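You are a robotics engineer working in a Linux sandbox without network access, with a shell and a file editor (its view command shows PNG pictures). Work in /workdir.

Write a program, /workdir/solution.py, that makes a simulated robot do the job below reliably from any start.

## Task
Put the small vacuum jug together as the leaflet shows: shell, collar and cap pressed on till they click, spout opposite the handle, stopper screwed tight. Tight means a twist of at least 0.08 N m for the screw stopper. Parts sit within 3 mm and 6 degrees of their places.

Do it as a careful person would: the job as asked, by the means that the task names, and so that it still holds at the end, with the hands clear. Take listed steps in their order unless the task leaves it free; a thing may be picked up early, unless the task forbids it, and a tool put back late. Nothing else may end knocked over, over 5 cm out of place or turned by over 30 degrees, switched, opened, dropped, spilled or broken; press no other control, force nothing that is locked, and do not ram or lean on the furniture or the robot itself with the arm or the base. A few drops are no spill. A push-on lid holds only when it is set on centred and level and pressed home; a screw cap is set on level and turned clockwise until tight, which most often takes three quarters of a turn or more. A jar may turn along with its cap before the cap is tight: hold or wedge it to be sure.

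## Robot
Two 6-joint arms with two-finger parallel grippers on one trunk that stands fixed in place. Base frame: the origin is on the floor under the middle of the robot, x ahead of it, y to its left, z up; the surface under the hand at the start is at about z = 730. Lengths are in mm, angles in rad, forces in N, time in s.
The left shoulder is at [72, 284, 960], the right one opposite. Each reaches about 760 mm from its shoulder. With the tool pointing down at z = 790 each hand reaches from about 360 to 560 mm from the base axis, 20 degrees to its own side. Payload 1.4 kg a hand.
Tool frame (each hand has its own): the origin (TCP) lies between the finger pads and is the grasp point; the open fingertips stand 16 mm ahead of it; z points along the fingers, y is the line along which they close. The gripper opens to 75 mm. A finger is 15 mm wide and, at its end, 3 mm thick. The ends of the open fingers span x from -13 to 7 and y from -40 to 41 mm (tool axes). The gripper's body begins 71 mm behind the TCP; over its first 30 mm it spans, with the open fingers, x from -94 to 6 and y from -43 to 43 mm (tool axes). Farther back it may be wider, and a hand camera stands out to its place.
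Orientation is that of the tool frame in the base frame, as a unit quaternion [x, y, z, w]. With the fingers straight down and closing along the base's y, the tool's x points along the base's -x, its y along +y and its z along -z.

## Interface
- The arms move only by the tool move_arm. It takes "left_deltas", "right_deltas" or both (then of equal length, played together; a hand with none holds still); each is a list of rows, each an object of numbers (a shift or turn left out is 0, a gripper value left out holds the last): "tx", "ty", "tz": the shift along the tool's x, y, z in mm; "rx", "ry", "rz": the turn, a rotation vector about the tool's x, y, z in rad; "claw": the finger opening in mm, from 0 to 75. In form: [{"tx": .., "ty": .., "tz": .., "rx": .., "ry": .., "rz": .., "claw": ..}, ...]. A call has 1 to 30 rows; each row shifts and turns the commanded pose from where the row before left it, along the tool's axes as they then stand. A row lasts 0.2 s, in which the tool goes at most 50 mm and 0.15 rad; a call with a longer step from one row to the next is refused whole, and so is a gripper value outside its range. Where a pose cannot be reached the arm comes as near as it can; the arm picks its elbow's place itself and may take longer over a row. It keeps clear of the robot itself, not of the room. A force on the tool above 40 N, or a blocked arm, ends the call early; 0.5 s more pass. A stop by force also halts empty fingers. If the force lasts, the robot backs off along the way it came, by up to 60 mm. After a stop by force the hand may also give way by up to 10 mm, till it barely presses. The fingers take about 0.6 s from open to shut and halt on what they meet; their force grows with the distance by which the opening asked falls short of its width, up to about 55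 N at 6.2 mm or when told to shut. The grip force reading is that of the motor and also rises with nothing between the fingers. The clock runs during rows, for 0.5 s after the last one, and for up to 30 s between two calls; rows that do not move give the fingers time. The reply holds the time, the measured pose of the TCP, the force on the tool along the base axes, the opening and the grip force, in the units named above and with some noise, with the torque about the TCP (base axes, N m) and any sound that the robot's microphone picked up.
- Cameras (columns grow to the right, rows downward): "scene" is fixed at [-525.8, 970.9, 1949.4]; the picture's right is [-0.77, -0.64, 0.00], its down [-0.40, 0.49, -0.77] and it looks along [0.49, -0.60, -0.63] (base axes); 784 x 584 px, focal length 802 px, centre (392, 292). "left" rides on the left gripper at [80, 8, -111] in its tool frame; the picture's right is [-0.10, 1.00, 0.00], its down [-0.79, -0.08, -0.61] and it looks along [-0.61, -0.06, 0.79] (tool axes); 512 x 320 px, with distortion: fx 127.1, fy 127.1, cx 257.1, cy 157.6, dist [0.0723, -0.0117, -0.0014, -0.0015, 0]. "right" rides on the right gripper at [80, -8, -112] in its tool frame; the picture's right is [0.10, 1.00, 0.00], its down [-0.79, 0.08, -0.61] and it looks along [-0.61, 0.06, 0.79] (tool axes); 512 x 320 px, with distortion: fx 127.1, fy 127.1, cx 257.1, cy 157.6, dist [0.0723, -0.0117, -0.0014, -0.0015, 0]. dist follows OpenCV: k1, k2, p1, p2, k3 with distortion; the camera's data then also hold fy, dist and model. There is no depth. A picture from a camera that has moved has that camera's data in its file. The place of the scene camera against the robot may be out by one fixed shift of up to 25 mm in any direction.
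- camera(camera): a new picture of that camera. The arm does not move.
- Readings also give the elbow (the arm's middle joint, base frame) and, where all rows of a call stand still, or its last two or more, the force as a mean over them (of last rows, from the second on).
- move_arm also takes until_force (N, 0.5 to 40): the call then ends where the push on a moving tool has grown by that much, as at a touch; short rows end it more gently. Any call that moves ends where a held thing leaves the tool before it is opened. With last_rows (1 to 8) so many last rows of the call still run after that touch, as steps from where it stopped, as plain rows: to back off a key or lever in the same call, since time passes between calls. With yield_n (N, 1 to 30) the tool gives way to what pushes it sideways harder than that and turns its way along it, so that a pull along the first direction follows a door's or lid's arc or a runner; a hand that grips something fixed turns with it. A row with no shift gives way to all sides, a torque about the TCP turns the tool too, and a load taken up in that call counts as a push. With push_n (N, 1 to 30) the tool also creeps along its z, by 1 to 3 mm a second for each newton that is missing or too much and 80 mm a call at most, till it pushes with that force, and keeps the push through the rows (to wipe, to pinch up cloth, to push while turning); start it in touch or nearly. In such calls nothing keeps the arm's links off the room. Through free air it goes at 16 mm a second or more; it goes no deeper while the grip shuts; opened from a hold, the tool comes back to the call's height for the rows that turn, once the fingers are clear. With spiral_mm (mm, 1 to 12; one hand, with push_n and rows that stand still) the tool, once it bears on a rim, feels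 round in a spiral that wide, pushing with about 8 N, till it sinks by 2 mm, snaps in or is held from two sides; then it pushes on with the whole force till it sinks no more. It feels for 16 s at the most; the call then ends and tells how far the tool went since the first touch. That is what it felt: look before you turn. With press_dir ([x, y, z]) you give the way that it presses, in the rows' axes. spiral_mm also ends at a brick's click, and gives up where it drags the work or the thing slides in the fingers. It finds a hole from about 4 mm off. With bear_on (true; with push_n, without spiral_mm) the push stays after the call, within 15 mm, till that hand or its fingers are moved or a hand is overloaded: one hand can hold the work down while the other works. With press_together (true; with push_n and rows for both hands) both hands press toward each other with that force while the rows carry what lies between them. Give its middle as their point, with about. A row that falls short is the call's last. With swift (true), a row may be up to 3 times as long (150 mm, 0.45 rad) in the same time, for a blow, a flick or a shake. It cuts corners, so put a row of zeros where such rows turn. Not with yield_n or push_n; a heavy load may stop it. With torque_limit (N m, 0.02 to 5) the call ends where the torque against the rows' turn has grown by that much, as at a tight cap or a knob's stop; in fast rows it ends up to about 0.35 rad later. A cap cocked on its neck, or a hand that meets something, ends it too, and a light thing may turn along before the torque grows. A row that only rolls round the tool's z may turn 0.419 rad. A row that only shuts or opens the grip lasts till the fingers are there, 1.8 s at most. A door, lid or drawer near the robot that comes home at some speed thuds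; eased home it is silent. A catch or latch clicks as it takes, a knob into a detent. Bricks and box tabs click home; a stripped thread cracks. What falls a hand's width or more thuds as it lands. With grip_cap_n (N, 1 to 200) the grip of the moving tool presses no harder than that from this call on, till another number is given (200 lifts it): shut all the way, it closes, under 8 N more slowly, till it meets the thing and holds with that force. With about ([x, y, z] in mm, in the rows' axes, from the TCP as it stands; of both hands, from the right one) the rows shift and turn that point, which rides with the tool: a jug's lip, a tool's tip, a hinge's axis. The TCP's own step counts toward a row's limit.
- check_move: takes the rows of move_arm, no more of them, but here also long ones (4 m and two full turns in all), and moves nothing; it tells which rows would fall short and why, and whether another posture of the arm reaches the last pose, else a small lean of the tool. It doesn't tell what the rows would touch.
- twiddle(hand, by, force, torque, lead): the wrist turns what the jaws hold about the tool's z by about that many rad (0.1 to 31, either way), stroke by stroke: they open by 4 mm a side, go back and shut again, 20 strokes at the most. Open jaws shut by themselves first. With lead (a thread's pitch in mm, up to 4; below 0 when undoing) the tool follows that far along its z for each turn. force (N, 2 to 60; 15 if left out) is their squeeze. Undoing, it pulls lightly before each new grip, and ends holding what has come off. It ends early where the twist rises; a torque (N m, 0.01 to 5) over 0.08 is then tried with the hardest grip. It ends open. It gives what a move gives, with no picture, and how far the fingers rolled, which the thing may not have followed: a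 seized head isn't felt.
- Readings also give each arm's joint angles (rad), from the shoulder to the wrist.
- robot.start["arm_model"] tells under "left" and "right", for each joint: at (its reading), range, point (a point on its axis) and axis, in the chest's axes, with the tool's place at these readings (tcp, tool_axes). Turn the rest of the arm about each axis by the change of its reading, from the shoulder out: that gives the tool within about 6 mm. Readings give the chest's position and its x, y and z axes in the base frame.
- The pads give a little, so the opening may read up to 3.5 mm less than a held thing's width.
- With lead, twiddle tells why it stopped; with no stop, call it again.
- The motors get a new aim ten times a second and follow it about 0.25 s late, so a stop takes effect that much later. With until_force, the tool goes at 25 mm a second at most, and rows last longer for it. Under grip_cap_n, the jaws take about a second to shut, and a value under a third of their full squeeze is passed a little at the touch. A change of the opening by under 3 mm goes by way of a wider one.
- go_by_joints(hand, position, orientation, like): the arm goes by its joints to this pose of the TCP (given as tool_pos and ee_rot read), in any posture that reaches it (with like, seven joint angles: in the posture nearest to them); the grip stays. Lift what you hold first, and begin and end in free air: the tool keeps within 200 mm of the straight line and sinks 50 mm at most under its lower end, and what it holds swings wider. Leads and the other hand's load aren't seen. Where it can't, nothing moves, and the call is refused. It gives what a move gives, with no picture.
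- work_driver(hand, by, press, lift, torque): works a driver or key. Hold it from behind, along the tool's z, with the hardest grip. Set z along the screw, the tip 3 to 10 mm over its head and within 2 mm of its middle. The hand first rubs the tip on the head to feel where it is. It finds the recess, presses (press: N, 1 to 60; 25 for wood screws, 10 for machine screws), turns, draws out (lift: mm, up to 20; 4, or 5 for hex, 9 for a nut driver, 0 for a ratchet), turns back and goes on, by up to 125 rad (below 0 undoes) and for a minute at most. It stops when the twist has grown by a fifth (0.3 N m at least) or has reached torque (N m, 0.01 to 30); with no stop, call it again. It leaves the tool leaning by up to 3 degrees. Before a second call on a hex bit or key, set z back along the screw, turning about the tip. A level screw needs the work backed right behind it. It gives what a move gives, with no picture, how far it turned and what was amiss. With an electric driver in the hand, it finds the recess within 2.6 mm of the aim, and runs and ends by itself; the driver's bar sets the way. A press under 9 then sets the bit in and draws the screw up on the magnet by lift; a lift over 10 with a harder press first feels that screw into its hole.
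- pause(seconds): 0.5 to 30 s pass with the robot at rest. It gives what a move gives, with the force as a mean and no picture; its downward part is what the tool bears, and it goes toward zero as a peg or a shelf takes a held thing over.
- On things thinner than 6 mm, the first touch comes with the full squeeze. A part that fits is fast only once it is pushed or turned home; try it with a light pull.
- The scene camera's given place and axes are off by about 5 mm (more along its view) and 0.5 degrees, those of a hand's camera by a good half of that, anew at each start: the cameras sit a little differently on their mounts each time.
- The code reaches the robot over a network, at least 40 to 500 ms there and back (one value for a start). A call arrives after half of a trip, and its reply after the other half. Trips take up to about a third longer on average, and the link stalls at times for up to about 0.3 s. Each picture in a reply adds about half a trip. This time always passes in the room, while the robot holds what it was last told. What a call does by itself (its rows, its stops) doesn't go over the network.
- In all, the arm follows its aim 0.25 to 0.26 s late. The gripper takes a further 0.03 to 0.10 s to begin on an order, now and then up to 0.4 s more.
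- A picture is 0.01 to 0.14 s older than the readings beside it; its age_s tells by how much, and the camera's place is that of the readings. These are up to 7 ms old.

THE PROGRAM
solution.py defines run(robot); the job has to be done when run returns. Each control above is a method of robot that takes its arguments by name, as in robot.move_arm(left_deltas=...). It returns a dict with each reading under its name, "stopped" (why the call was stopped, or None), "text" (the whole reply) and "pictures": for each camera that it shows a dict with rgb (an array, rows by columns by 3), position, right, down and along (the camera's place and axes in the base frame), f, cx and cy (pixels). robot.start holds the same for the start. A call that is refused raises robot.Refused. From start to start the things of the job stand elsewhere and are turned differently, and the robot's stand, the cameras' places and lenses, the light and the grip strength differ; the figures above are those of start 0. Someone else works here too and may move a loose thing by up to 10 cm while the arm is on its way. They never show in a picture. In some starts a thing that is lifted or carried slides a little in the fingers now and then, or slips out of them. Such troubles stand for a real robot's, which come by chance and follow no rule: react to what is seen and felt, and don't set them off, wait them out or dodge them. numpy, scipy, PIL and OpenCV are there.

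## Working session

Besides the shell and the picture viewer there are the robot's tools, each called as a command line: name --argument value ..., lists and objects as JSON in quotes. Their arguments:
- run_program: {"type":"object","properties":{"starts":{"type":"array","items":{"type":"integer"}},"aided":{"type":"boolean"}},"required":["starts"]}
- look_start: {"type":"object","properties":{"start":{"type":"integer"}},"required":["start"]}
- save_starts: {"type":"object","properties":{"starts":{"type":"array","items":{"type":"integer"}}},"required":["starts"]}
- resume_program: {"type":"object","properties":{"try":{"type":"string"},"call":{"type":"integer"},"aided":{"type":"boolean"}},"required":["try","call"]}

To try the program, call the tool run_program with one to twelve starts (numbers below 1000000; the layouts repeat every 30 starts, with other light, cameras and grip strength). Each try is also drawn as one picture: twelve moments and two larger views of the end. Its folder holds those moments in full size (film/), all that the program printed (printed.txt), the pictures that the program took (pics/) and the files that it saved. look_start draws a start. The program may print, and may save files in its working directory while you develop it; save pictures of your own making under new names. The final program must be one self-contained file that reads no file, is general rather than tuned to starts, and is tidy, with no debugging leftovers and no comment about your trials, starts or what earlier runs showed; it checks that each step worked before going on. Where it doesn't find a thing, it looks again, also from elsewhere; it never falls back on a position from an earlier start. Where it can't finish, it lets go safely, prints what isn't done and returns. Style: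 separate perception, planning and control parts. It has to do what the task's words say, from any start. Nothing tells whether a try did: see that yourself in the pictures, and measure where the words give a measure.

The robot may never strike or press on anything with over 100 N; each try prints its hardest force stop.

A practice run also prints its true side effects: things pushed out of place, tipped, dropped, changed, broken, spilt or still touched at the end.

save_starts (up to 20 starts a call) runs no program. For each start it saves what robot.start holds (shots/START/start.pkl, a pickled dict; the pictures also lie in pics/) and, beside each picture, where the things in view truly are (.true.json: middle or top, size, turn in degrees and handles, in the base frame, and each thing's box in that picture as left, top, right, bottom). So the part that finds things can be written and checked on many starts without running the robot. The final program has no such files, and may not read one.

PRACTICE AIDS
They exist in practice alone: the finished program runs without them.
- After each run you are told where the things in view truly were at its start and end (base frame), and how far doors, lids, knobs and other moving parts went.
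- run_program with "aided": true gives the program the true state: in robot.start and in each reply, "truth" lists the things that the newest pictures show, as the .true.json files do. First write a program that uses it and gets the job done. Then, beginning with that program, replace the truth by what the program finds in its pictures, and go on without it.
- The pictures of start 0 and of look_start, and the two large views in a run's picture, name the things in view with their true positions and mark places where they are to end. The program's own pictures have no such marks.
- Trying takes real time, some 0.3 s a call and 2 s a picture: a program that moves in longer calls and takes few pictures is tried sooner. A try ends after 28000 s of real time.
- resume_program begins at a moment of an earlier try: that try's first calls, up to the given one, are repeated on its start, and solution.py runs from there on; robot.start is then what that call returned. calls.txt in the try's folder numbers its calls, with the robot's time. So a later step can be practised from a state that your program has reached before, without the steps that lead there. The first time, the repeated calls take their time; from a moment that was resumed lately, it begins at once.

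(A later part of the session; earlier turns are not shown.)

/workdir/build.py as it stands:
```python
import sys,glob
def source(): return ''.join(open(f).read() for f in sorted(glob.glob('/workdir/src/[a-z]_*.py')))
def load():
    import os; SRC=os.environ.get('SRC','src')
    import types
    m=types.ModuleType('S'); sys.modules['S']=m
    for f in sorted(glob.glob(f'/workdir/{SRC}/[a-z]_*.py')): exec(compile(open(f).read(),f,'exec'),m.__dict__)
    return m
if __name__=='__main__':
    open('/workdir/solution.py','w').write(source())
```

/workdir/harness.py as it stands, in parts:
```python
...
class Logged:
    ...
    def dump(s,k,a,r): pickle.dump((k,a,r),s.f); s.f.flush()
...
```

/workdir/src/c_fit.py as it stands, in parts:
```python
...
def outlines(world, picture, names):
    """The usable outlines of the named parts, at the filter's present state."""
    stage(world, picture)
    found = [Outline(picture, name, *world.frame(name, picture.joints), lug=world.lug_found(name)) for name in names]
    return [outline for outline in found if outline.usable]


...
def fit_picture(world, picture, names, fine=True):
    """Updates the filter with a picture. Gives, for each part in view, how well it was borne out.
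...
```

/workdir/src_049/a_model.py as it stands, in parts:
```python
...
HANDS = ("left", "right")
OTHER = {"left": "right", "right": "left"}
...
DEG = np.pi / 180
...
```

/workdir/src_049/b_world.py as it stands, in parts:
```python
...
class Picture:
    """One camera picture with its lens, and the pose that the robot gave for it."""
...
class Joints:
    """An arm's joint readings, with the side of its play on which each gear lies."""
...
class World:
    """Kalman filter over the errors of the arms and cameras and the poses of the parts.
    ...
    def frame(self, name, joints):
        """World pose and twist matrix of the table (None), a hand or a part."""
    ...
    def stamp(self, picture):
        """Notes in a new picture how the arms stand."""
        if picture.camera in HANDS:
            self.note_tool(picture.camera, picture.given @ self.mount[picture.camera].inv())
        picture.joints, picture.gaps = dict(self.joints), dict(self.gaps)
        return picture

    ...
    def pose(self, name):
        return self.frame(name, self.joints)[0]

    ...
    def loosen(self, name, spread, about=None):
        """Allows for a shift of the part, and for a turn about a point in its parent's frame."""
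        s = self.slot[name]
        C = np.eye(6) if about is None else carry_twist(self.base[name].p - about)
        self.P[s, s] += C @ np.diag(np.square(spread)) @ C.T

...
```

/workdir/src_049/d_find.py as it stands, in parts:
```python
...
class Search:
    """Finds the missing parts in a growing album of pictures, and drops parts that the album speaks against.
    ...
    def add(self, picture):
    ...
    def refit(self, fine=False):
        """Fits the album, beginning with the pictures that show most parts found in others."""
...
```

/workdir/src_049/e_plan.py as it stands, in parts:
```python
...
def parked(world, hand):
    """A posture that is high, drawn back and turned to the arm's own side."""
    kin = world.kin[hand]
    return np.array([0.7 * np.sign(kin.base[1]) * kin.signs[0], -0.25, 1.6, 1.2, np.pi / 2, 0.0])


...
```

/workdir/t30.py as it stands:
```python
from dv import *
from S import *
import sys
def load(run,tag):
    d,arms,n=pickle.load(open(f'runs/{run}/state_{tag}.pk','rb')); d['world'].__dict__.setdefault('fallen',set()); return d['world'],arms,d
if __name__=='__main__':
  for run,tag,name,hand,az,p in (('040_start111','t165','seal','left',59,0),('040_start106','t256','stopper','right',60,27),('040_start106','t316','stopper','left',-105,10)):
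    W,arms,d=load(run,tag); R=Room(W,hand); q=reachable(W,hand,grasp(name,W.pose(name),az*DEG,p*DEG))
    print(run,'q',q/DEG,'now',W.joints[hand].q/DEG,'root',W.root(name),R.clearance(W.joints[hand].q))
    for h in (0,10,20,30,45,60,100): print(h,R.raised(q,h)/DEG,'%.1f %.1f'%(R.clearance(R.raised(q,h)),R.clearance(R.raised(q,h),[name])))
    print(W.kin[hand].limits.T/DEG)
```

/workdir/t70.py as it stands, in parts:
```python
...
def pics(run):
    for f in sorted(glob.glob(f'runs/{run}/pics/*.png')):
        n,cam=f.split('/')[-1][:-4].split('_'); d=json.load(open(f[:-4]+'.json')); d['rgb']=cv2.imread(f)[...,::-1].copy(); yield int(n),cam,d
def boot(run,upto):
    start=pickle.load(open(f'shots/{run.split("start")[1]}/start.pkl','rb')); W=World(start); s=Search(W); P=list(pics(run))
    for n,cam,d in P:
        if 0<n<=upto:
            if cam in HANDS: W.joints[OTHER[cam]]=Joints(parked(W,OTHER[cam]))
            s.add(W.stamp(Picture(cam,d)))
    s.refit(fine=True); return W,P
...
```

```bash
cd /workdir; cat src/d_find.py; cat src/c_fit.py
```

```text
REGION = np.array([[130, -680], [830, 680]])


def table_points(picture, height, step):
    """The points within the region, so high above the table, that every `step`th pixel shows; and those pixels."""
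    pixels = np.mgrid[4:picture.size[0] - 4:step, 4:picture.size[1] - 4:step].reshape(2, -1).T
    lens = np.column_stack([np.diag(picture.focal), picture.centre])
    rays = cv2.undistortPoints(pixels[:, None].astype(float), np.vstack([lens, UP]), picture.dist)[:, 0]
    camera = picture.frame[0]
    rays = np.column_stack([rays, np.ones(len(rays))]) @ camera.R.T
    points = camera.p + rays * (TABLE + height - camera.p[2]) / np.minimum(rays[:, 2:], -1e-6)
    inside = ((points[:, :2] > REGION[0]) & (points[:, :2] < REGION[1])).all(1)
    return points[inside], pixels[inside]


def colour_maps(picture):
    """How much (0 to 1) each pixel looks like the table's wood, and like each colour of part."""
    points, pixels = table_points(picture, 0, 6)
    pixels = pixels[(np.abs(points[:, :2] - [400, 0]) < [220, 450]).all(1)]
    sample = picture.smooth[pixels[:, 1], pixels[:, 0]] if len(pixels) > 20 else picture.smooth.reshape(-1, 3)
    warmth = sample[:, 0] - sample[:, 2]
    wood = np.median(sample[warmth >= np.median(warmth)], 0)
    r, g, b = np.moveaxis(np.log((picture.smooth + 8) / (wood + 8)), 2, 0)
    pale, red, dark, dim = np.clip([(b - r - 0.25 * np.minimum(r, 0) - 0.1) / 0.25, (r - g - 0.15) / 0.25,
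                                    (-r - 0.45) / 0.4, -r / 0.5], 0, 1).astype(np.float32)
    pale *= 1 - red
    return {"wood": (1 - np.maximum(pale, red)) * (1 - 0.4 * dark), "red": red,
            "black": np.maximum(dark * (0.6 + 0.4 * pale) * (1 - red), 0.5 * pale * dim),
            "white": pale * (1 - dim), "metal": pale * (1 - dark)}


def prepare(picture):
    """Adds the maps that templates need to a staged picture."""
    picture.colours = colour_maps(picture)
    picture.wide_edges = np.array([cv2.blur(cv2.dilate(layer, np.ones((3, 3))), (3, 3)) for layer in picture.edges])


class Template:
    """What a part at a pose would show in a picture: its edges, its colour, and wood round its bottom.

    A rough template takes no heed of what hides the part, and puts up with a pixel's error.
    """

    CUES = ((3.0, 0.45, 1.0), (1.0, 0.5, 0.85), (1.5, 0.6, 0.95))  # worth, level that tells nothing, best level

    def __init__(self, picture, name, pose, rough=False):
        camera, shape = picture.frame[0], SHAPES[name]
        self.picture, self.rough, eye = picture, rough, pose.local(camera.p)
        self.pixel = np.linalg.norm(eye - UP * shape.height / 2) / picture.focal[0]
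        self.worth = np.clip((2 * shape.bound / self.pixel - 8) / 20, 0, 1.5)
        edge, tangents, outward, weights, ids = shape.body_outline(eye, max(shape.bound / (6 if rough else 12), 1.5 * self.pixel))
        along = np.subtract(*(picture.project(camera.local(pose.apply(points))) for points in (edge + tangents, edge)))
        bins = np.round(np.arctan2(along[:, 0], -along[:, 1]) / np.pi * len(picture.edges)).astype(int) % len(picture.edges)

        skin, normals, shown = shape.skin(eye)
        if shape.colour == "metal":
            shown = shown * np.clip(3 * normals @ pose.R[2], 1e-3, 1)
        if len(skin):
            skin = skin[np.searchsorted(np.cumsum(shown), (np.arange(24) + 0.5) / 24 * shown.sum())]

        sight = unit(edge - eye)
        ground = edge + max(4, 2.5 * self.pixel) * unit(outward - sight * (outward * sight).sum(1)[:, None])
        low = (ids < CREASE) & (pose.apply(edge)[:, 2] < TABLE + 45) & ~crosses(shape.profile, ground + 200 * sight, eye)

        self.cues = []
        for points, w, layers in (edge, weights, bins), (skin, np.ones(len(skin)), shape.colour), (ground[low], np.ones(low.sum()), "wood"):
            points = pose.apply(points)
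            seen = np.ones(len(points), bool) if rough else picture.shows(camera.local(points)) & ~hidden(picture, points, name)
            self.cues.append((camera.local(points[seen]).astype(np.float32), w[seen] / max(w.sum(), 1e-6),
                              layers if isinstance(layers, str) else layers[seen]))

    def scores(self, shifts):
        """How much the picture speaks for the part (above 0) or against it, at each shift from the pose.

        It speaks against it only as far as it shows wood there, for something unknown may hide the part.
        """
        picture, total, level = self.picture, np.zeros(len(shifts)), 0
        moved = (shifts @ picture.frame[0].R)[:, None].astype(np.float32)
        edges = picture.wide_edges if self.rough else picture.edges
        for (points, w, layers), (worth, neutral, best) in zip(self.cues, self.CUES):
            if len(points):
                u, v = np.clip(np.round(picture.project(points + moved)).astype(int), 0, picture.size - 1).T
                level = w @ (picture.colours[layers][v, u] if isinstance(layers, str) else edges[layers[:, None], v, u]) / w.sum()
                total += worth * w.sum() * np.log((np.minimum(level, best) + 0.1) / (neutral + 0.1))
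        return self.worth * np.where(total > 0, total, total * level)

    def best(self, reach):
        """The highest score within so many mm of the pose, and the shift that has it."""
        steps = np.linspace(-reach, reach, 3 + 2 * min(int(reach / (0.7 * self.pixel)), 10))
        shifts = np.stack(np.meshgrid(steps, steps, [0]), -1).reshape(-1, 3)
        scores = self.scores(shifts)
        return scores.max(), shifts[scores.argmax()]


def likely_poses(picture, name, rest, count=4):
    """The places on the table where the picture may show a part that rests in this attitude, with their scores."""
    middle = middle_of(name, rest)
    points, _ = table_points(picture, middle[2] - TABLE, 2)
    cells = np.round(unit(points - picture.frame[0].p)[:, :2] / 0.25).astype(int) @ [1, 100]
    scores = np.zeros(len(points))
    for cell in np.unique(cells):
        here = points[cells == cell]
        template = Template(picture, name, rest.shifted(here.mean(0) - middle), rough=True)
        if template.worth > 0.15:
            scores[cells == cell] = template.scores(here - here.mean(0)) / template.worth
    found, turns = [], np.arange(-12, 13, 6) * DEG if abs(rest.R[2, 2]) < 0.5 else [0]
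    while len(found) < count and scores.max(initial=0) > 0:
        point = points[scores.argmax()]
        poses = [resting(name, point[:2], rot(UP * turn) @ rest.R) for turn in turns]
        score, shift, pose = max(((*Template(picture, name, pose).best(8), pose) for pose in poses), key=lambda fit: fit[0])
        found.append((score, pose.shifted(shift)))
        scores[np.linalg.norm(points - point, axis=1) < 35] = 0
    return [(score, pose) for score, pose in found if score > 0.2]


class Lead(NamedTuple):
    """A place where one picture may show a part. The pose is kept in the camera's frame."""

    name: str
    picture: Picture
    seen: Pose
    rest: Pose

    @property
    def pose(self):
        """The pose on the table, by what is now known of the camera."""
        camera, middle = self.picture.frame[0], UP * SHAPES[self.name].height / 2
        ray = (camera @ self.seen).apply(middle) - camera.p
        return self.rest.shifted(camera.p + ray * (self.rest.apply(middle)[2] - camera.p[2]) / ray[2] - self.rest.apply(middle))


class Search:
    """Finds the missing parts in a growing album of pictures, and drops parts that the album speaks against.

    A first match may be wrong, so with each new picture the filter goes back and takes in the whole album anew.
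    """

    SURE = 2.0

    def __init__(self, world):
        self.world, self.album, self.leads = world, [], []
        self.before, self.found, self.dropped = world.memory(), {}, set()

    def add(self, picture):
        world = self.world
        self.album.append(picture)
        self.refit()
        prepare(picture)
        for name in world.loose():
            if self.score(name, world.pose(name), 5) < -self.SURE:
                world.forget(name)
                self.found.pop(name, None)
                self.dropped.add(name)
        self.restage()
        for name in world.missing():
            rests = [resting(name, np.zeros(2), turn) for turn in (attitudes(name, 12) if name in world.fallen else [np.eye(3)])]
            found = sorted((hit for rest in rests for hit in likely_poses(picture, name, rest)),
                           key=lambda hit: -hit[0] - self.favour(name, hit[1]))
            self.leads += [Lead(name, picture, picture.frame[0].inv() @ pose, pose) for _, pose in found[:6]]
        while self.accept():
            self.restage()

    def refit(self, fine=False):
        """Fits the album, beginning with the pictures that show most parts found in others."""
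        world = self.world
        world.recall(self.before)
        for name in self.dropped:
            world.forget(name)
        for lead in self.found.values():
            self.tie(lead)

        def links(picture):
            return sum(outline.share for outline in outlines(world, picture, list(world.parent))
                       if outline.name not in self.found or self.found[outline.name].picture is not picture)

        album = sorted(self.album, key=links, reverse=True)
        for closely, picture in itertools.product((False, True)[:1 + fine], album):
            fit_picture(world, picture, list(world.parent), closely)
        self.restage()

    def next_place(self):
        """Where to look from near by: at the best lead that is left, or else where the table was seen least."""
        if self.leads:
            return self.leads.pop(0).pose.p
        points = np.mgrid[200:750:50, -450:600:50, TABLE:TABLE + 1].reshape(3, -1).T + 15 * UP
        places = np.vstack([self.world.fallen.get(name, self.world.known) for name in self.world.missing()] + [[400, 0]])
        seen = DICE.uniform(0, 0.2, len(points)) + cdist(points[:, :2], places).min(1) / 600
        for picture in self.album:
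            local = picture.frame[0].local(points)
            seen = seen + (picture.shows(local) & ~hidden(picture, points)) * picture.focal[0] / np.linalg.norm(local, axis=1)
        return points[seen.argmin()]

    def restage(self):
        for picture in self.album:
            stage(self.world, picture)

    def score(self, name, pose, reach=8):
        return sum(Template(picture, name, pose).best(reach)[0] for picture in self.album)

    def favour(self, name, pose):
        """What a fallen part's nearness to where it was lost adds to a score. It will be examined, so a faint lead may do."""
        if name not in self.world.fallen:
            return 0
        away = np.linalg.norm(self.world.fallen[name] - middle_of(name, pose)[:2], axis=1).min()
        return max(min(0.15 * len(self.album), 1.3) - max(0, away - 130) / 60, 0 if pose.upright else -3)

    def vacant(self, lead):
        middles = {name: middle_of(name, self.world.pose(name)) for name in self.world.parent}
        middle, radius = middle_of(lead.name, lead.pose), SHAPES[lead.name].radius
        return all(np.linalg.norm((other - middle)[:2]) > 0.7 * (radius + SHAPES[name].radius) for name, other in middles.items())

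    def accept(self):
        """Takes in the parts whose leads are clearly better than any other part at that place."""
        world, missing = self.world, self.world.missing()
        self.leads = [lead for lead in self.leads if lead.name in missing and self.vacant(lead)]
        rated = sorted(((self.score(lead.name, lead.pose) + self.favour(lead.name, lead.pose), lead) for lead in self.leads),
                       key=lambda r: -r[0])
        self.leads = [lead for score, lead in rated if score > -self.SURE / 2]
        for score, lead in rated:
            if score > self.SURE and all(score > self.score(other, standing(middle_of(lead.name, lead.pose))) + self.SURE / 2
                                         for other in missing if other != lead.name):
                self.found[lead.name] = lead
                self.tie(lead)
                for picture in sorted(self.album, key=lambda p: p is not lead.picture):
                    fit_picture(world, picture, [lead.name], fine=False)
                return True
        return False

    def tie(self, lead):
        """Puts a part into the filter, with its place tied to the camera that saw it."""
        world, name = self.world, lead.name
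        stage(world, lead.picture)
        world.put_on_table(name, lead.pose, 60, lug_known=False)
        outline = Outline(lead.picture, name, *world.frame(name, lead.picture.joints))
        tie = outline.drift @ outline.G
        world.update(lambda _: (tie.T @ tie, np.zeros(len(world.x))), 1)


def rest_trials(world, album, name, place):
    """The likeliest rests of a fallen part round a place, each fitted to the pictures: (support, filter's memory)."""
    memory, rated = world.memory(), []
    for attitude in attitudes(name, max(24, int(SHAPES[name].height / 2))):
        pose = resting(name, place, attitude)
        for reach, rough in (40, True), (8, False):
            scores, shifts = zip(*(Template(picture, name, pose, rough).best(reach) for picture in album))
            pose = pose.shifted(np.median(shifts, 0))
        rated.append((sum(scores) + 1000 * (abs(attitude[2, 2]) > 0.9), pose))
    for _, pose in sorted(rated, key=lambda r: -r[0])[:8]:
        world.recall(memory)
        world.put_on_table(name, pose, 10, lug_known=False)
        for picture in album:
            fit_picture(world, picture, list(world.parent), fine=False)
        for picture in album:
            fit_picture(world, picture, list(world.parent))
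        shown = [outline for picture in album for outline in outlines(world, picture, [name])]
        for outline in shown:
            outline.evidence(1.5)
        lug = np.max(sum(map(lug_votes, shown))) if len(SHAPES[name].tube) else 0
        yield sum(outline.support for outline in shown) / len(album) * (1 + np.clip(lug, 0, 20) / 160), world.memory()


def choose_rest(world, album, name):
    """Gives a fallen part the attitude that pictures from near by bear out best, and tells how well they do."""
    place = middle_of(name, world.pose(name))[:2]
    world.forget(name)
    for picture in album:
        stage(world, picture)
        prepare(picture)
    support, memory = max(rest_trials(world, album, name, place), key=lambda trial: trial[0])
    world.recall(memory)
    return support


def edge_maps(picture, bins=8):
    """For each direction of an edge's normal, how clearly (0 to 1) each pixel shows such an edge."""
    gx, gy = (cv2.Sobel(picture.smooth, cv2.CV_32F, *order) / 8 for order in ((1, 0), (0, 1)))
    xx, xy, yy = (gx * gx).sum(2), (gx * gy).sum(2), (gy * gy).sum(2)
    angles = np.arange(bins) * np.pi / bins
    across = np.sqrt(np.maximum([c * c * xx + 2 * c * s * xy + s * s * yy
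                                 for c, s in zip(np.cos(angles), np.sin(angles))], 0))
    clear = np.maximum(across - 1.5 * np.roll(across, bins // 2, 0), 0)
    return (clear / (clear + 6 + 0.5 * cv2.blur(np.sqrt(xx + yy), (5, 5)))).astype(np.float32) * 1.5


TINTS = {  # by colour: a measure of linear light that is higher on such a part than round it
    "red": lambda light: (light[..., 0] - light[..., 1]) / (np.abs(light[..., 0] + light[..., 1]) + 0.006),
    "black": lambda light: -light[..., 0] - 0.5 * light[..., 1],
    "white": lambda light: light[..., 2],
}


def hidden(picture, points, own=None):
    """Which world points the arms, or parts other than `own`, hide from the camera."""
    eye = picture.frame[0].p
    mask = behind_balls(picture.arms, points, eye)
    for name, pose in picture.poses.items():
        if name != own:
            shape = SHAPES[name]
            bound = np.append(pose.apply([0, 0, shape.height / 2]), shape.bound + 3)
            near = ~mask & behind_balls(bound[None], points + 200 * unit(points - eye), eye)
            if near.any():
                mask[near] = shape.hides(pose.local(points[near]), pose.local(eye))
    return mask


class Outline:
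    """The outline that a part should have in a picture, and how the filter's errors move it."""

    def __init__(self, picture, name, pose, G=0, body=True, lug=False):
        camera, G_camera = picture.frame
        self.name, self.picture, self.pose = name, picture, pose
        self.G = G - carry_twist(pose.p - camera.p) @ G_camera
        shape, eye = SHAPES[name], pose.local(camera.p)
        self.scale = picture.focal[0] / np.linalg.norm(eye - UP * shape.height / 2)
        pieces = [shape.body_outline] * body + [shape.lug_outline] * lug
        points, tangents, outward, weights, ids = (
            np.concatenate(f) for f in zip(*(piece(eye, max(1.5, 1.5 / self.scale)) for piece in pieces)))
        points = pose.apply(points)
        keep = picture.shows(camera.local(points))
        keep[keep] = ~hidden(picture, points[keep], name)
        self.share = weights[keep].sum() / max(weights.sum(), 1e-6)
        self.points, self.weights, self.ids = points[keep], weights[keep], ids[keep]
        self.pixels = picture.project(camera.local(self.points))
        flow = picture.project(camera.local(self.points[:, None] + 0.1 * np.eye(3))) - self.pixels[:, None]
        flow = np.concatenate([flow, np.cross((self.points - pose.p)[:, :, None], flow, axis=1)], 1) / 0.1
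        along, out = (np.einsum("nk,nkp->np", v[keep] @ pose.R.T, flow[:, :3]) for v in (tangents, outward))
        normals = unit(along[:, ::-1] * [1, -1])
        self.normals = normals * np.where((normals * out).sum(1) < 0, -1, 1)[:, None]
        self.rows = np.einsum("nkp,np->nk", flow, self.normals)
        self.drift = flow.sum(0).T / max(len(flow), 1)

    @property
    def usable(self):
        return len(self.points) >= 14 and self.share > 0.12

    def likeness(self, shifts):
        """How well the picture's edges bear the outline out (0 to 1), for each shift in pixels."""
        maps = self.picture.edges
        few = slice(None, None, 1 + len(self.points) // 200)
        bins = np.round(np.arctan2(*self.normals[few].T[::-1]) / np.pi * len(maps)).astype(int) % len(maps)
        at = np.clip(np.round(self.pixels[few] + shifts[:, None]).astype(int), 0, self.picture.size - 1)
        return maps[bins, at[..., 1], at[..., 0]] @ self.weights[few] / self.weights[few].sum()

    def matches(self, reach, count=4):
        """The best few (likeness, shift) within so many pixels."""
        steps = np.arange(-reach, reach + 1)
        shifts = np.stack(np.meshgrid(steps, steps), -1).reshape(-1, 2)
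        score = self.likeness(shifts).reshape(len(steps), -1).astype(np.float32)
        peaks = np.flatnonzero(score >= cv2.dilate(score, np.ones((5, 5))))
        return [(score.flat[i], shifts[i]) for i in peaks[np.argsort(-score.flat[peaks])[:count]]]

    def darkness(self):
        """For each point, how much darker (-1 to 1) it is just inside the outline than just outside."""
        inside, outside = self.picture.light_at(self.pixels[:, None] + [[-1.3], [1.3]] * self.normals[:, None])[..., 0].T
        return (outside - inside) / (np.abs(outside) + np.abs(inside) + 0.02)

    def room(self):
        """How far inward and outward an edge can lie before it belongs to a neighbouring line."""
        apart = self.pixels - self.pixels[:, None]
        across = (apart * self.normals[:, None]).sum(2)
        rival = (((apart ** 2).sum(2) - across ** 2 < 1.2) & (self.ids != self.ids[:, None])
                 & (self.weights > 0.35) & (np.abs(self.normals @ self.normals.T) > 0.8))
        return [side * np.maximum(0.5 * np.where(rival & (side * across > 0.7), side * across, 99).min(1, keepdims=True), 0.6)
                for side in (-1, 1)]

    def offsets(self, reach):
        """Distance from each outline point to the edge in the picture, and that edge's clearness."""
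        steps = np.arange(-reach - 1, reach + 1.01, 0.5)
        strip = self.picture.light_at(self.pixels[:, None] + steps[:, None] * self.normals[:, None])
        gain = 116 * np.maximum(strip.mean(1, keepdims=True), 0.004) ** -0.545
        rise = (strip[:, 2:] - strip[:, :-2]) * gain
        slope = np.linalg.norm(rise, axis=2)
        colour, edge = SHAPES[self.name].colour, self.ids < CREASE
        if colour in TINTS:
            tint = np.pad(TINTS[colour](strip), ((0, 0), (1, 1)), "edge")
            slope[edge] *= np.where(tint[edge, 4:] < tint[edge, :-4], 1, 0.3)
        left, middle, right, steps = slope[:, :-2], slope[:, 1:-1], slope[:, 2:], steps[2:-2]
        score = np.where((middle >= left) & (middle > right), middle * np.exp(-0.8 * (steps / reach) ** 2), 0)
        score[(steps < self.room[0]) | (steps > self.room[1])] = 0
        best = np.arange(len(score)), score.argmax(1)
        offset = steps[best[1]] + 0.25 * (left - right)[best] / np.minimum((left - 2 * middle + right)[best], -1e-6)
        grey = 255 * np.maximum(strip.mean((1, 2)), 0) ** 0.455
        return np.where(score[best] > 0, offset, 0), np.clip((middle[best] - 2.2) / (2.5 + 0.1 * grey), 0, 1) * (score[best] > 0)

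    def evidence(self, reach):
        """Information and pull on the part's twist against the camera, from the edges near by."""
        offset, clear = self.offsets(reach)
        rims = self.ids[:, None] == np.unique(self.ids)
        A = np.hstack([self.rows, self.normals, np.ones((len(offset), 1)), rims])
        slack = np.diag(1 / np.r_[[30] * 3, [0.3] * 3, 0.12, 0.12, 0.25, [0.2] * rims.shape[1]] ** 2)
        residual = offset
        for width in (reach, reach / 3, reach / 4):
            w = self.weights * clear / (1 + (residual / width) ** 2) ** 2 / 0.6 ** 2
            H, pull = (A.T * w) @ A, (A.T * w) @ offset
            residual = offset - A @ np.linalg.solve(H + slack + np.diag(np.r_[[1] * 3, [1e3] * 3, np.zeros(len(H) - 6)]), pull)
        self.support = np.average(clear * (np.abs(offset) < 1), weights=self.weights)
        mixed = H[:6, 6:] @ np.linalg.inv((H + slack)[6:, 6:])
        H, pull = H[:6, :6] - mixed @ H[6:, :6], pull[:6] - mixed @ pull[6:]
        soften = np.linalg.inv(np.eye(6) + H * np.array([0.1] * 3 + [0.15 * DEG] * 2 + [0.8 * DEG]) ** 2)
        return soften @ H, soften @ pull


def stage(world, picture):
    """Notes in the picture where the filter now has its camera, the parts and the arms."""
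    picture.frame = world.camera_frame(picture)
    picture.poses = {name: world.frame(name, picture.joints)[0] for name in world.parent}
    picture.arms = np.vstack([world.arm_balls(hand, picture.joints[hand], picture.gaps[hand],
                                              seen_from_hand=hand == picture.camera) for hand in HANDS])


def outlines(world, picture, names):
    """The usable outlines of the named parts, at the filter's present state."""
    stage(world, picture)
    found = [Outline(picture, name, *world.frame(name, picture.joints), lug=world.lug_found(name)) for name in names]
    return [outline for outline in found if outline.usable]


def agreeing_shifts(world, shown):
    """Pairs outlines with matches in the picture so that all of them fit the filter's errors."""
    A = np.vstack([o.drift @ o.G for o in shown])
    S = A @ world.P @ A.T
    S += np.diag(0.7 ** 2 + 0.03 ** 2 * np.diag(S))
    beam = [(0.0, [], np.zeros(0))]
    for k, outline in enumerate(shown):
        here = [2 * k, 2 * k + 1]
        reach = int(min(3.5 * np.sqrt(S[here, here].max()) + 1, 45))
        worth = min(len(outline.points), 120) / 3
        options, grown = outline.matches(reach), list(beam)
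        for score, used, shifts in beam:
            gain = np.linalg.solve(S[np.ix_(used, used)], S[np.ix_(used, here)]).T if used else np.zeros((2, 0))
            spread = S[np.ix_(here, here)] - gain @ S[np.ix_(used, here)]
            for likeness, shift in options:
                miss = shift - gain @ shifts
                cost = miss @ np.linalg.solve(spread, miss) / 2 + np.log(np.linalg.det(spread)) / 2
                grown.append((score + worth * (likeness - LEAST_LIKENESS) - cost, used + here, np.r_[shifts, shift]))
        beam = sorted(grown, key=lambda b: -b[0])[:40]
    _, used, shifts = beam[0]
    return {shown[i // 2].name: shift for i, shift in zip(used[::2], shifts.reshape(-1, 2))}


LEAST_LIKENESS = 0.2


def fit_picture(world, picture, names, fine=True):
    """Updates the filter with a picture. Gives, for each part in view, how well it was borne out.

    The outlines are first matched as wholes; only the fine fit goes on to their single edges.
    """
    shown = outlines(world, picture, names)
    verdict = {outline.name: (0.0, outline.share) for outline in shown}
    reaches = [None, None] + [3, 2, 1.5, 1.5] * fine

    def evidence(turn):
        nonlocal shown
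        if turn:
            shown = outlines(world, picture, list(verdict) if turn == 1 else [o.name for o in shown])
        information, pull = np.zeros_like(world.P), np.zeros(len(world.x))
        if reaches[turn] is None and shown:
            shifts = agreeing_shifts(world, shown)
            shown = [outline for outline in shown if outline.name in shifts]
        for outline in shown:
            if reaches[turn] is None:
                H, b = outline.drift.T @ outline.drift, outline.drift.T @ shifts[outline.name]
            else:
                H, b = outline.evidence(reaches[turn])
                verdict[outline.name] = outline.support, outline.share
            information += outline.G.T @ H @ outline.G
            pull += outline.G.T @ b
        return information, pull

    world.update(evidence, len(reaches))
    for outline in shown:
        if verdict[outline.name][0] > 0.25:
            if outline.name in world.votes:
                world.vote(outline.name, lug_votes(outline))
            elif outline.name == "shell":
                check_handle(world, outline)
    return verdict


def check_handle(world, outline):
    """The handle's outline may cling to the wrong edge: turns the shell if its handle clearly shows a little aside."""
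    turns = np.arange(-5, 6) * 3 * DEG
    votes = lug_votes(outline, turns)
    best = turns[votes.argmax()]
    if abs(best) > 4 * DEG and votes.max() > max(15, 1.3 * votes[len(turns) // 2] + 3):
        world.turn("shell", best)
        world.loosen_turn("shell", 3 * DEG)


def swings(world, name, point, angles):
    """The poses of a held part if it has swung by these angles about the line that joins the fingers at a point."""
    pivot = world.tool(world.parent[name]) @ Pose(point)
    return [pivot @ Pose(R=rot([0, angle, 0])) @ pivot.inv() @ world.pose(name) for angle in angles * DEG]


def hanging(world, name, point):
    return min(swings(world, name, point, np.arange(-180, 180, 2)), key=lambda pose: pose.tilt)


def best_swing(world, picture, name, point):
    """The swing of a held part that the picture bears out best."""
    stage(world, picture)
    shown = [Outline(picture, name, pose, lug=world.lug_found(name)) for pose in swings(world, name, point, np.arange(-60, 61, 2))]
    return max(shown, key=lambda outline: outline.matches(4)[0][0] if outline.usable else 0).pose


def lug_votes(outline, turns=LUG_TURNS):
    """For each turn of a part about its axis, how well the picture bears out its handle or spout."""
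    votes = np.zeros(len(turns))
    for k, turn in enumerate(turns):
        lug = Outline(outline.picture, outline.name, outline.pose @ Pose(R=rot(UP * turn)), body=False, lug=True)
        if len(lug.points):
            votes[k] = (lug.darkness() - 0.12).sum()
    return votes
```

```bash
cd /workdir; ls runs/049_start304 runs/049_start304/pics | head -150 | tr '\n' ' '; cat pv.py; head -130 runs/049_start304/calls.txt | cut -c1-100 | awk '{printf "%s | ", $0} NR%4==0{print ""}' | head -40
```

```text
runs/049_start304: calls.txt film film.png pics printed.txt solution.py  runs/049_start304/pics: 000_left.json 000_left.png 000_right.json 000_right.png 000_scene.json 000_scene.png 004_scene.json 004_scene.png 007_left.json 007_left.png 010_left.json 010_left.png 013_left.json 013_left.png 017_right.json 017_right.png 020_right.json 020_right.png 023_right.json 023_right.png 024_scene.json 024_scene.png 029_left.json 029_left.png 035_left.json 035_left.png 036_right.json 036_right.png 037_scene.json 037_scene.png 042_scene.json 042_scene.png 043_scene.json 043_scene.png 044_scene.json 044_scene.png 046_left.json 046_left.png 049_left.json 049_left.png 051_left.json 051_left.png 055_right.json 055_right.png 058_right.json 058_right.png 060_right.json 060_right.png 064_left.json 064_left.png 068_right.json 068_right.png 071_right.json 071_right.png 075_left.json 075_left.png 077_left.json 077_left.png 080_left.json 080_left.png 083_left.json 083_left.png 085_left.json 085_left.png 091_left.json 091_left.png 092_right.json 092_right.png 093_scene.json 093_scene.png 096_scene.json 096_scene.png 098_left.json 098_left.png 100_left.json 100_left.png 103_left.json 103_left.png 106_right.json 106_right.png 109_right.json 109_right.png 111_right.json 111_right.png 115_right.json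 115_right.png 120_left.json 120_left.png 122_left.json 122_left.png 127_right.json 127_right.png 130_left.json 130_left.png 134_right.json 134_right.png 138_left.json 138_left.png 140_left.json 140_left.png 141_scene.json 141_scene.png 143_scene.json 143_scene.png 145_left.json 145_left.png 147_left.json 147_left.png 149_left.json 149_left.png 153_right.json 153_right.png 155_right.json 155_right.png 157_right.json 157_right.png 161_left.json 161_left.png 164_right.json 164_right.png 168_left.json 168_left.png 170_left.json 170_left.png 172_left.json 172_left.png 174_left.json 174_left.png 177_left.json 177_left.png 179_left.json 179_left.png 184_left.json 184_left.png 185_right.json 185_right.png 186_scene.json 186_scene.png 189_scene.json 189_scene.png 191_left.json """sheet of a run's own pictures: python pv.py RUN cols names..."""
import sys,cv2,numpy as np
run,cols=sys.argv[1],int(sys.argv[2]); ims=[]
for n in sys.argv[3:]:
    im=cv2.imread(f'runs/{run}/pics/{n}.png'); im=cv2.resize(im[:, 56:456] if im.shape[1]==512 else im,(500,400),interpolation=cv2.INTER_CUBIC); im=(255*(im/255.)**0.7).astype(np.uint8); cv2.putText(im,n,(4,16),0,.6,(0,255,255),1); ims.append(im)
ims+=[0*ims[0]]*(-len(ims)%cols); cv2.imwrite('v.png',np.vstack([np.hstack(ims[i:i+cols]) for i in range(0,len(ims),cols)]))
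1 4.9 s move_arm | 2 10.7 s move_arm | 3 10.8 s camera | 4 22.5 s move_arm | 
5 22.6 s camera | 6 28.5 s move_arm | 7 28.6 s camera | 8 35.6 s move_arm | 
9 35.7 s camera | 10 43.9 s move_arm | 11 46.7 s move_arm | 12 46.8 s camera | 
13 52.5 s move_arm | 14 52.7 s camera | 15 58.6 s move_arm | 16 58.7 s camera | 
17 64.3 s camera | 18 70.2 s move_arm | 19 76.8 s move_arm | 20 76.9 s camera | 
21 78.3 s move_arm | 22 79.5 s move_arm | 23 80.7 s move_arm | 24 82.0 s move_arm | 
25 82.1 s camera | 26 82.8 s camera | 27 83.5 s camera | 28 92.0 s move_arm | 
29 98.6 s move_arm | 30 98.7 s camera | 31 103.7 s camera | 32 104.8 s camera | 
33 107.9 s move_arm | 34 108.0 s camera | 35 112.6 s move_arm | 36 112.7 s camera | 
37 118.3 s move_arm | 38 118.5 s camera | 39 125.7 s move_arm | 40 128.5 s move_arm | 
41 128.6 s camera | 42 133.8 s move_arm | 43 133.9 s camera | 44 139.6 s move_arm | 
45 139.7 s camera | 46 146.9 s move_arm | 47 152.8 s move_arm | 48 152.9 s camera | 
49 159.5 s move_arm | 50 166.2 s move_arm | 51 166.3 s camera | 52 170.9 s move_arm | 
53 171.0 s camera | 54 177.4 s move_arm | 55 182.2 s move_arm | 56 182.4 s camera | 
57 188.0 s move_arm | 58 188.1 s camera | 59 192.5 s move_arm | 60 192.6 s camera | 
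61 202.7 s move_arm | 62 202.8 s camera | 63 208.2 s move_arm | 64 208.3 s camera | 
65 213.7 s move_arm | 66 214.9 s move_arm | 67 216.2 s move_arm | 68 217.4 s move_arm | 
69 217.5 s camera | 70 221.5 s camera | 71 223.0 s camera | 72 241.2 s move_arm | 
73 241.3 s camera | 74 246.3 s move_arm | 75 246.4 s camera | 76 251.2 s move_arm | 
77 251.3 s camera | 78 257.8 s move_arm | 79 257.9 s camera | 80 265.2 s move_arm | 
81 268.2 s move_arm | 82 268.3 s camera | 83 274.0 s move_arm | 84 274.1 s camera | 
85 279.7 s move_arm | 86 279.8 s camera | 87 287.8 s move_arm | 88 293.4 s move_arm | 
89 293.6 s camera | 90 300.0 s move_arm | 91 307.6 s move_arm | 92 310.0 s move_arm | 
93 310.1 s camera | 94 315.0 s move_arm | 95 315.1 s camera | 96 324.0 s move_arm | 
97 326.2 s move_arm | 98 332.7 s move_arm | 99 332.9 s camera | 100 340.9 s move_arm | 
101 347.1 s move_arm | 102 347.2 s camera | 103 354.3 s move_arm | 104 360.5 s move_arm | 
105 360.7 s camera | 106 368.1 s move_arm | 107 373.1 s move_arm | 108 373.2 s camera | 
109 379.1 s move_arm | 110 379.2 s camera | 111 385.6 s camera | 112 392.2 s move_arm | 
113 392.3 s camera | 114 395.8 s move_arm | 115 395.9 s camera | 116 400.4 s move_arm | 
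117 400.5 s camera | 118 406.2 s move_arm | 119 406.3 s camera | 120 413.3 s move_arm | 
121 416.1 s move_arm | 122 416.2 s camera | 123 421.4 s move_arm | 124 421.5 s camera | 
125 427.1 s move_arm | 126 427.2 s camera | 127 435.0 s move_arm | 128 440.2 s move_arm | 
129 440.4 s camera | 130 446.0 s move_arm | 
```

View /workdir/shots/304/pics/000_scene.png

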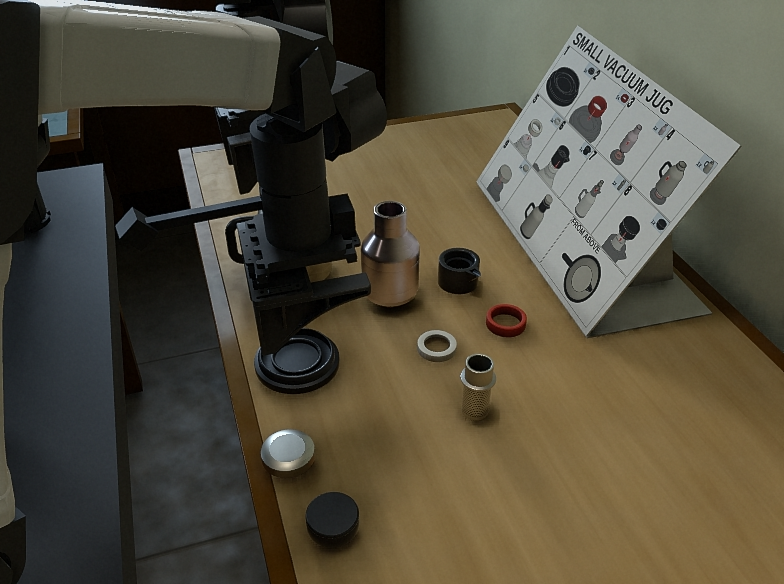

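```bash
cd /workdir; python build.py; cat > t71.py <<'E'
from t70 import *
run=sys.argv[1]; upto=int(sys.argv[2])
no=run.split("start")[1]
start=pickle.load(open(f'shots/{no}/start.pkl','rb')); W=World(start); s=Search(W); P=list(pics(run))
tr={}
for f in glob.glob(f'shots/{no}/pics/*.true.json'):
    d=json.load(open(f)); 
    for t in (d if isinstance(d,list) else d.get('things',d)): 
        tr[t['name'] if isinstance(t,dict) else t]=t
for k,v in tr.items(): print(k,str(v)[:150])
for n,cam,d in P:
    if 0<n<=upto:
        if cam in HANDS: W.joints[OTHER[cam]]=Joints(parked(W,OTHER[cam]))
        s.add(W.stamp(Picture(cam,d)))
        print(n,cam,{k:tuple(np.round(W.pose(k).p[:2]).astype(int).tolist()) for k in W.parent})
s.refit(fine=True)
print({k:tuple(np.round(W.pose(k).p[:2]).astype(int).tolist()) for k in W.parent})
for h in HANDS: print(h,np.round(W.x[W.slot[h,'zero']]/DEG,1),np.round(W.x[W.slot[h,'stand']][:3]))
E
OMP_NUM_THREADS=1 python t71.py 049_start304 23; python pv.py 049_start304 4 004_scene 007_left 010_left 013_left 017_right 020_right 023_right 024_scene 029_left 035_left 036_right 037_scene
```

```text
jug foot {'name': 'jug foot', 'centre': [365.0, 57.0, 741.0], 'size': [108.0, 108.0, 23.0], 'yaw': 52.0, 'tilt': 0, 'foot_top_z': [730.0, 753.0], 'box': [175, 
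buffer ring {'name': 'buffer ring', 'centre': [652.0, 46.0, 738.0], 'size': [54.0, 54.0, 16.0], 'yaw': -172.0, 'tilt': 0, 'foot_top_z': [730.0, 746.0], 'box': [22
silvered liner {'name': 'silvered liner', 'centre': [519.0, 148.0, 805.0], 'size': [80.0, 80.0, 150.0], 'yaw': 85.0, 'tilt': 0, 'foot_top_z': [730.0, 880.0], 'box': 
sealing ring {'name': 'sealing ring', 'centre': [545.0, 30.0, 735.0], 'size': [51.0, 51.0, 10.0], 'yaw': -19.0, 'tilt': 0, 'foot_top_z': [730.0, 740.0]}
tea infuser {'name': 'tea infuser', 'centre': [550.0, -88.0, 770.0], 'size': [41.0, 41.0, 80.0], 'yaw': 94.0, 'tilt': 0, 'foot_top_z': [730.0, 810.0], 'box': [162
steel shell {'name': 'steel shell', 'centre': [386.0, 262.0, 804.0], 'size': [151.0, 107.0, 148.0], 'yaw': 0.0, 'tilt': 0, 'foot_top_z': [730.0, 878.0], 'box': [2
pouring collar {'name': 'pouring collar', 'centre': [628.0, 147.0, 750.0], 'size': [76.0, 59.0, 41.0], 'yaw': -75.0, 'tilt': 0, 'foot_top_z': [730.0, 771.0], 'box': 
screw stopper {'name': 'screw stopper', 'centre': [348.0, -193.0, 743.0], 'size': [54.0, 54.0, 27.0], 'yaw': -29.0, 'tilt': 0, 'foot_top_z': [730.0, 757.0], 'box': 
steel cap {'name': 'steel cap', 'centre': [323.0, -86.0, 737.0], 'size': [60.0, 60.0, 15.0], 'yaw': -91.0, 'tilt': 0, 'foot_top_z': [730.0, 745.0], 'box': [108,
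4 scene {'seal': (525, 10), 'buffer': (629, 26), 'collar': (602, 131), 'infuser': (528, -107)}
7 left {'seal': (523, 10), 'buffer': (627, 25), 'collar': (601, 131), 'infuser': (527, -108)}
10 left {'seal': (544, 21), 'buffer': (649, 38), 'collar': (624, 144), 'infuser': (547, -98), 'foot': (364, 46), 'liner': (518, 137)}
13 left {'seal': (540, 23), 'buffer': (645, 39), 'collar': (619, 147), 'infuser': (544, -94), 'foot': (360, 49), 'liner': (512, 140), 'shell': (404, 252)}
17 right {'seal': (536, 21), 'buffer': (640, 37), 'collar': (614, 143), 'infuser': (540, -96), 'foot': (358, 46), 'liner': (509, 137), 'shell': (400, 245)}
20 right {'seal': (540, 25), 'buffer': (644, 41), 'collar': (618, 148), 'infuser': (544, -93), 'foot': (360, 49), 'liner': (513, 142), 'shell': (402, 251), 'stopper': (346, -197), 'cap': (321, -93)}
23 right {'seal': (539, 25), 'buffer': (644, 41), 'collar': (619, 148), 'infuser': (543, -93), 'foot': (360, 50), 'liner': (513, 142), 'shell': (403, 253), 'stopper': (345, -196), 'cap': (320, -91)}
{'seal': (544, 27), 'buffer': (651, 43), 'collar': (624, 152), 'infuser': (548, -91), 'foot': (363, 54), 'liner': (518, 145), 'shell': (406, 260), 'stopper': (346, -196), 'cap': (322, -90)}
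left [ 0.5  0.2 -3.7 -1.9  1.5  2.2] [-26.   1. -11.]
right [-0.2  0.2 -0.1 -2.6 -0.6  3. ] [-12.  -8.  -1.]
```

View /workdir/v.png

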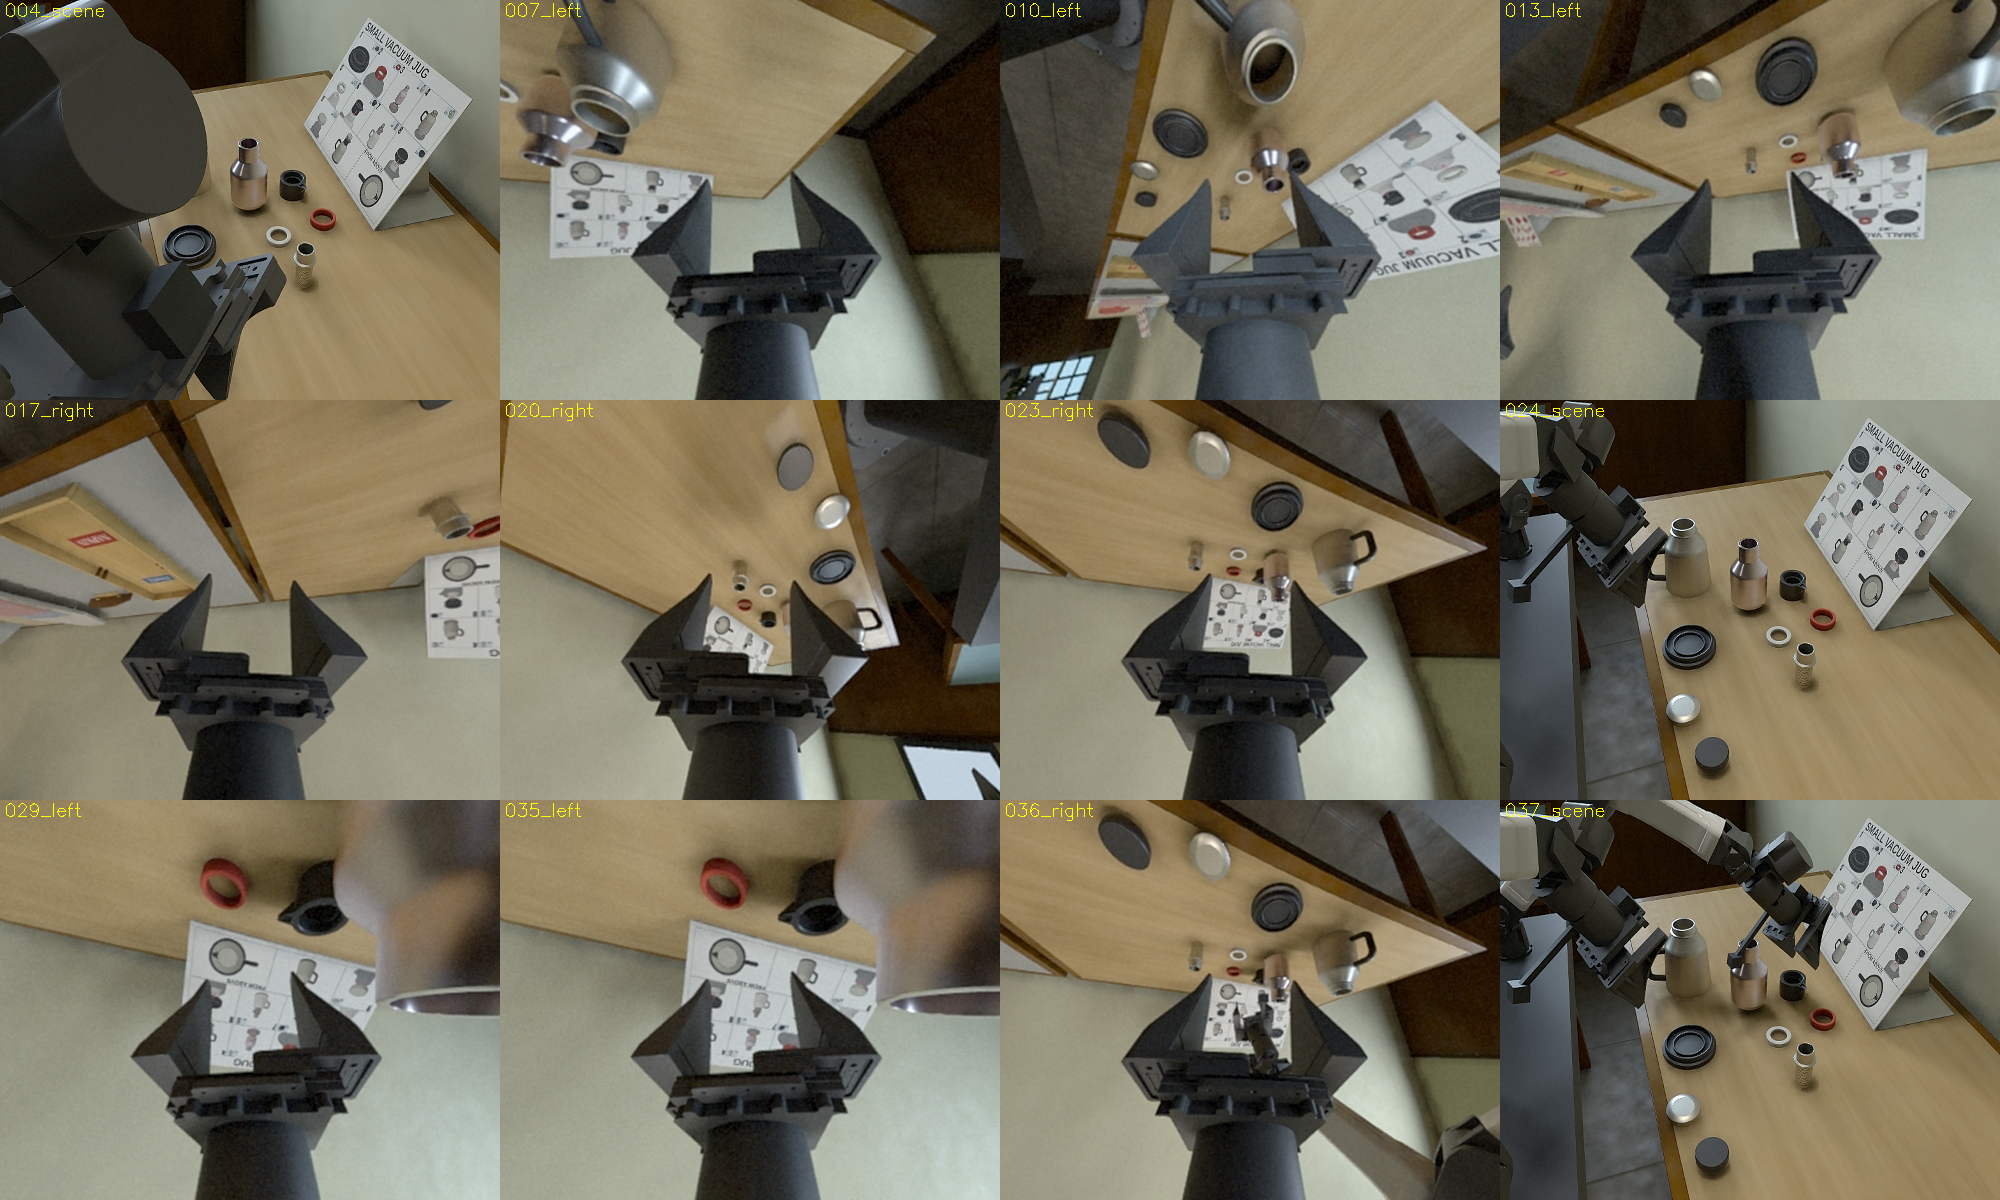

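```bash
cd /workdir; cat > t72.py <<'E'
from t70 import *
def draw(W,p,col=(0,255,0),im=None,k=3):
    if im is None: im=cv2.resize(p.rgb[...,::-1].copy(),None,fx=k,fy=k,interpolation=cv2.INTER_CUBIC)
    for o in outlines(W,p,list(W.parent)):
        for u,v in o.pixels: cv2.circle(im,(int((u+.5)*k),int((v+.5)*k)),1,col,-1)
    return im
if __name__=='__main__':
  W,P=boot('049_start304',23); D={n:(cam,d) for n,cam,d in P}
  pickle.dump(W,open('/tmp/w304.pk','wb'))
  W.joints['left']=Joints(parked(W,'left'))
  for n in (24,29):
    cam,d=D[n]; p=W.stamp(Picture(cam,d))
    if n==29: W.loosen('buffer',[2,2,0,0,0,0])
    im=draw(W,p,(255,0,0)); print([(o.name,round(o.share,2),len(o.points),round(o.scale,2)) for o in outlines(W,p,list(W.parent))])
    print(n,fit_picture(W,p,list(W.parent))); cv2.imwrite('v.png',draw(W,p,im=im))
    print({k:tuple(np.round(W.pose(k).p[:2]).astype(int).tolist()) for k in W.parent})
  print(p.frame[0].p,W.pose('liner').p)
E
OMP_NUM_THREADS=1 python t72.py
```

```text
[('seal', np.float64(1.0), 227, np.float64(0.76)), ('buffer', np.float64(1.0), 222, np.float64(0.73)), ('collar', np.float64(1.0), 239, np.float64(0.69)), ('infuser', np.float64(1.0), 291, np.float64(0.84)), ('foot', np.float64(1.0), 589, np.float64(0.77)), ('liner', np.float64(1.0), 349, np.float64(0.73)), ('shell', np.float64(0.91), 499, np.float64(0.68)), ('stopper', np.float64(1.0), 229, np.float64(0.93)), ('cap', np.float64(1.0), 249, np.float64(0.86))]
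24 {'seal': (np.float64(0.8313215324762344), np.float64(1.0)), 'buffer': (np.float64(0.9819819819819818), np.float64(1.0)), 'collar': (np.float64(0.9472315055551664), np.float64(1.0)), 'infuser': (np.float64(0.866788898839856), np.float64(1.0)), 'foot': (np.float64(0.8078672849419118), np.float64(1.0)), 'liner': (np.float64(0.8752802740469265), np.float64(1.0)), 'shell': (np.float64(0.8786286481148821), np.float64(0.9152823920265782)), 'stopper': (np.float64(0.835749138623733), np.float64(1.0)), 'cap': (np.float64(0.9192262353873488), np.float64(1.0))}
{'seal': (544, 27), 'buffer': (650, 43), 'collar': (624, 153), 'infuser': (548, -91), 'foot': (363, 54), 'liner': (517, 145), 'shell': (406, 260), 'stopper': (346, -196), 'cap': (321, -90)}
[('buffer', np.float64(1.0), 162, np.float64(0.53)), ('collar', np.float64(0.76), 161, np.float64(0.57)), ('liner', np.float64(0.46), 228, np.float64(1.01))]
29 {'buffer': (np.float64(0.8496017349478462), np.float64(1.0)), 'collar': (np.float64(0.7875367510973442), np.float64(0.7365982792852416)), 'liner': (np.float64(0.5697356390668621), np.float64(0.4898716119828816))}
{'seal': (544, 27), 'buffer': (651, 43), 'collar': (624, 153), 'infuser': (548, -91), 'foot': (362, 54), 'liner': (517, 146), 'shell': (405, 261), 'stopper': (346, -196), 'cap': (321, -89)}
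[475.44  71.84 898.07] [517.28 145.75 730.07]
```

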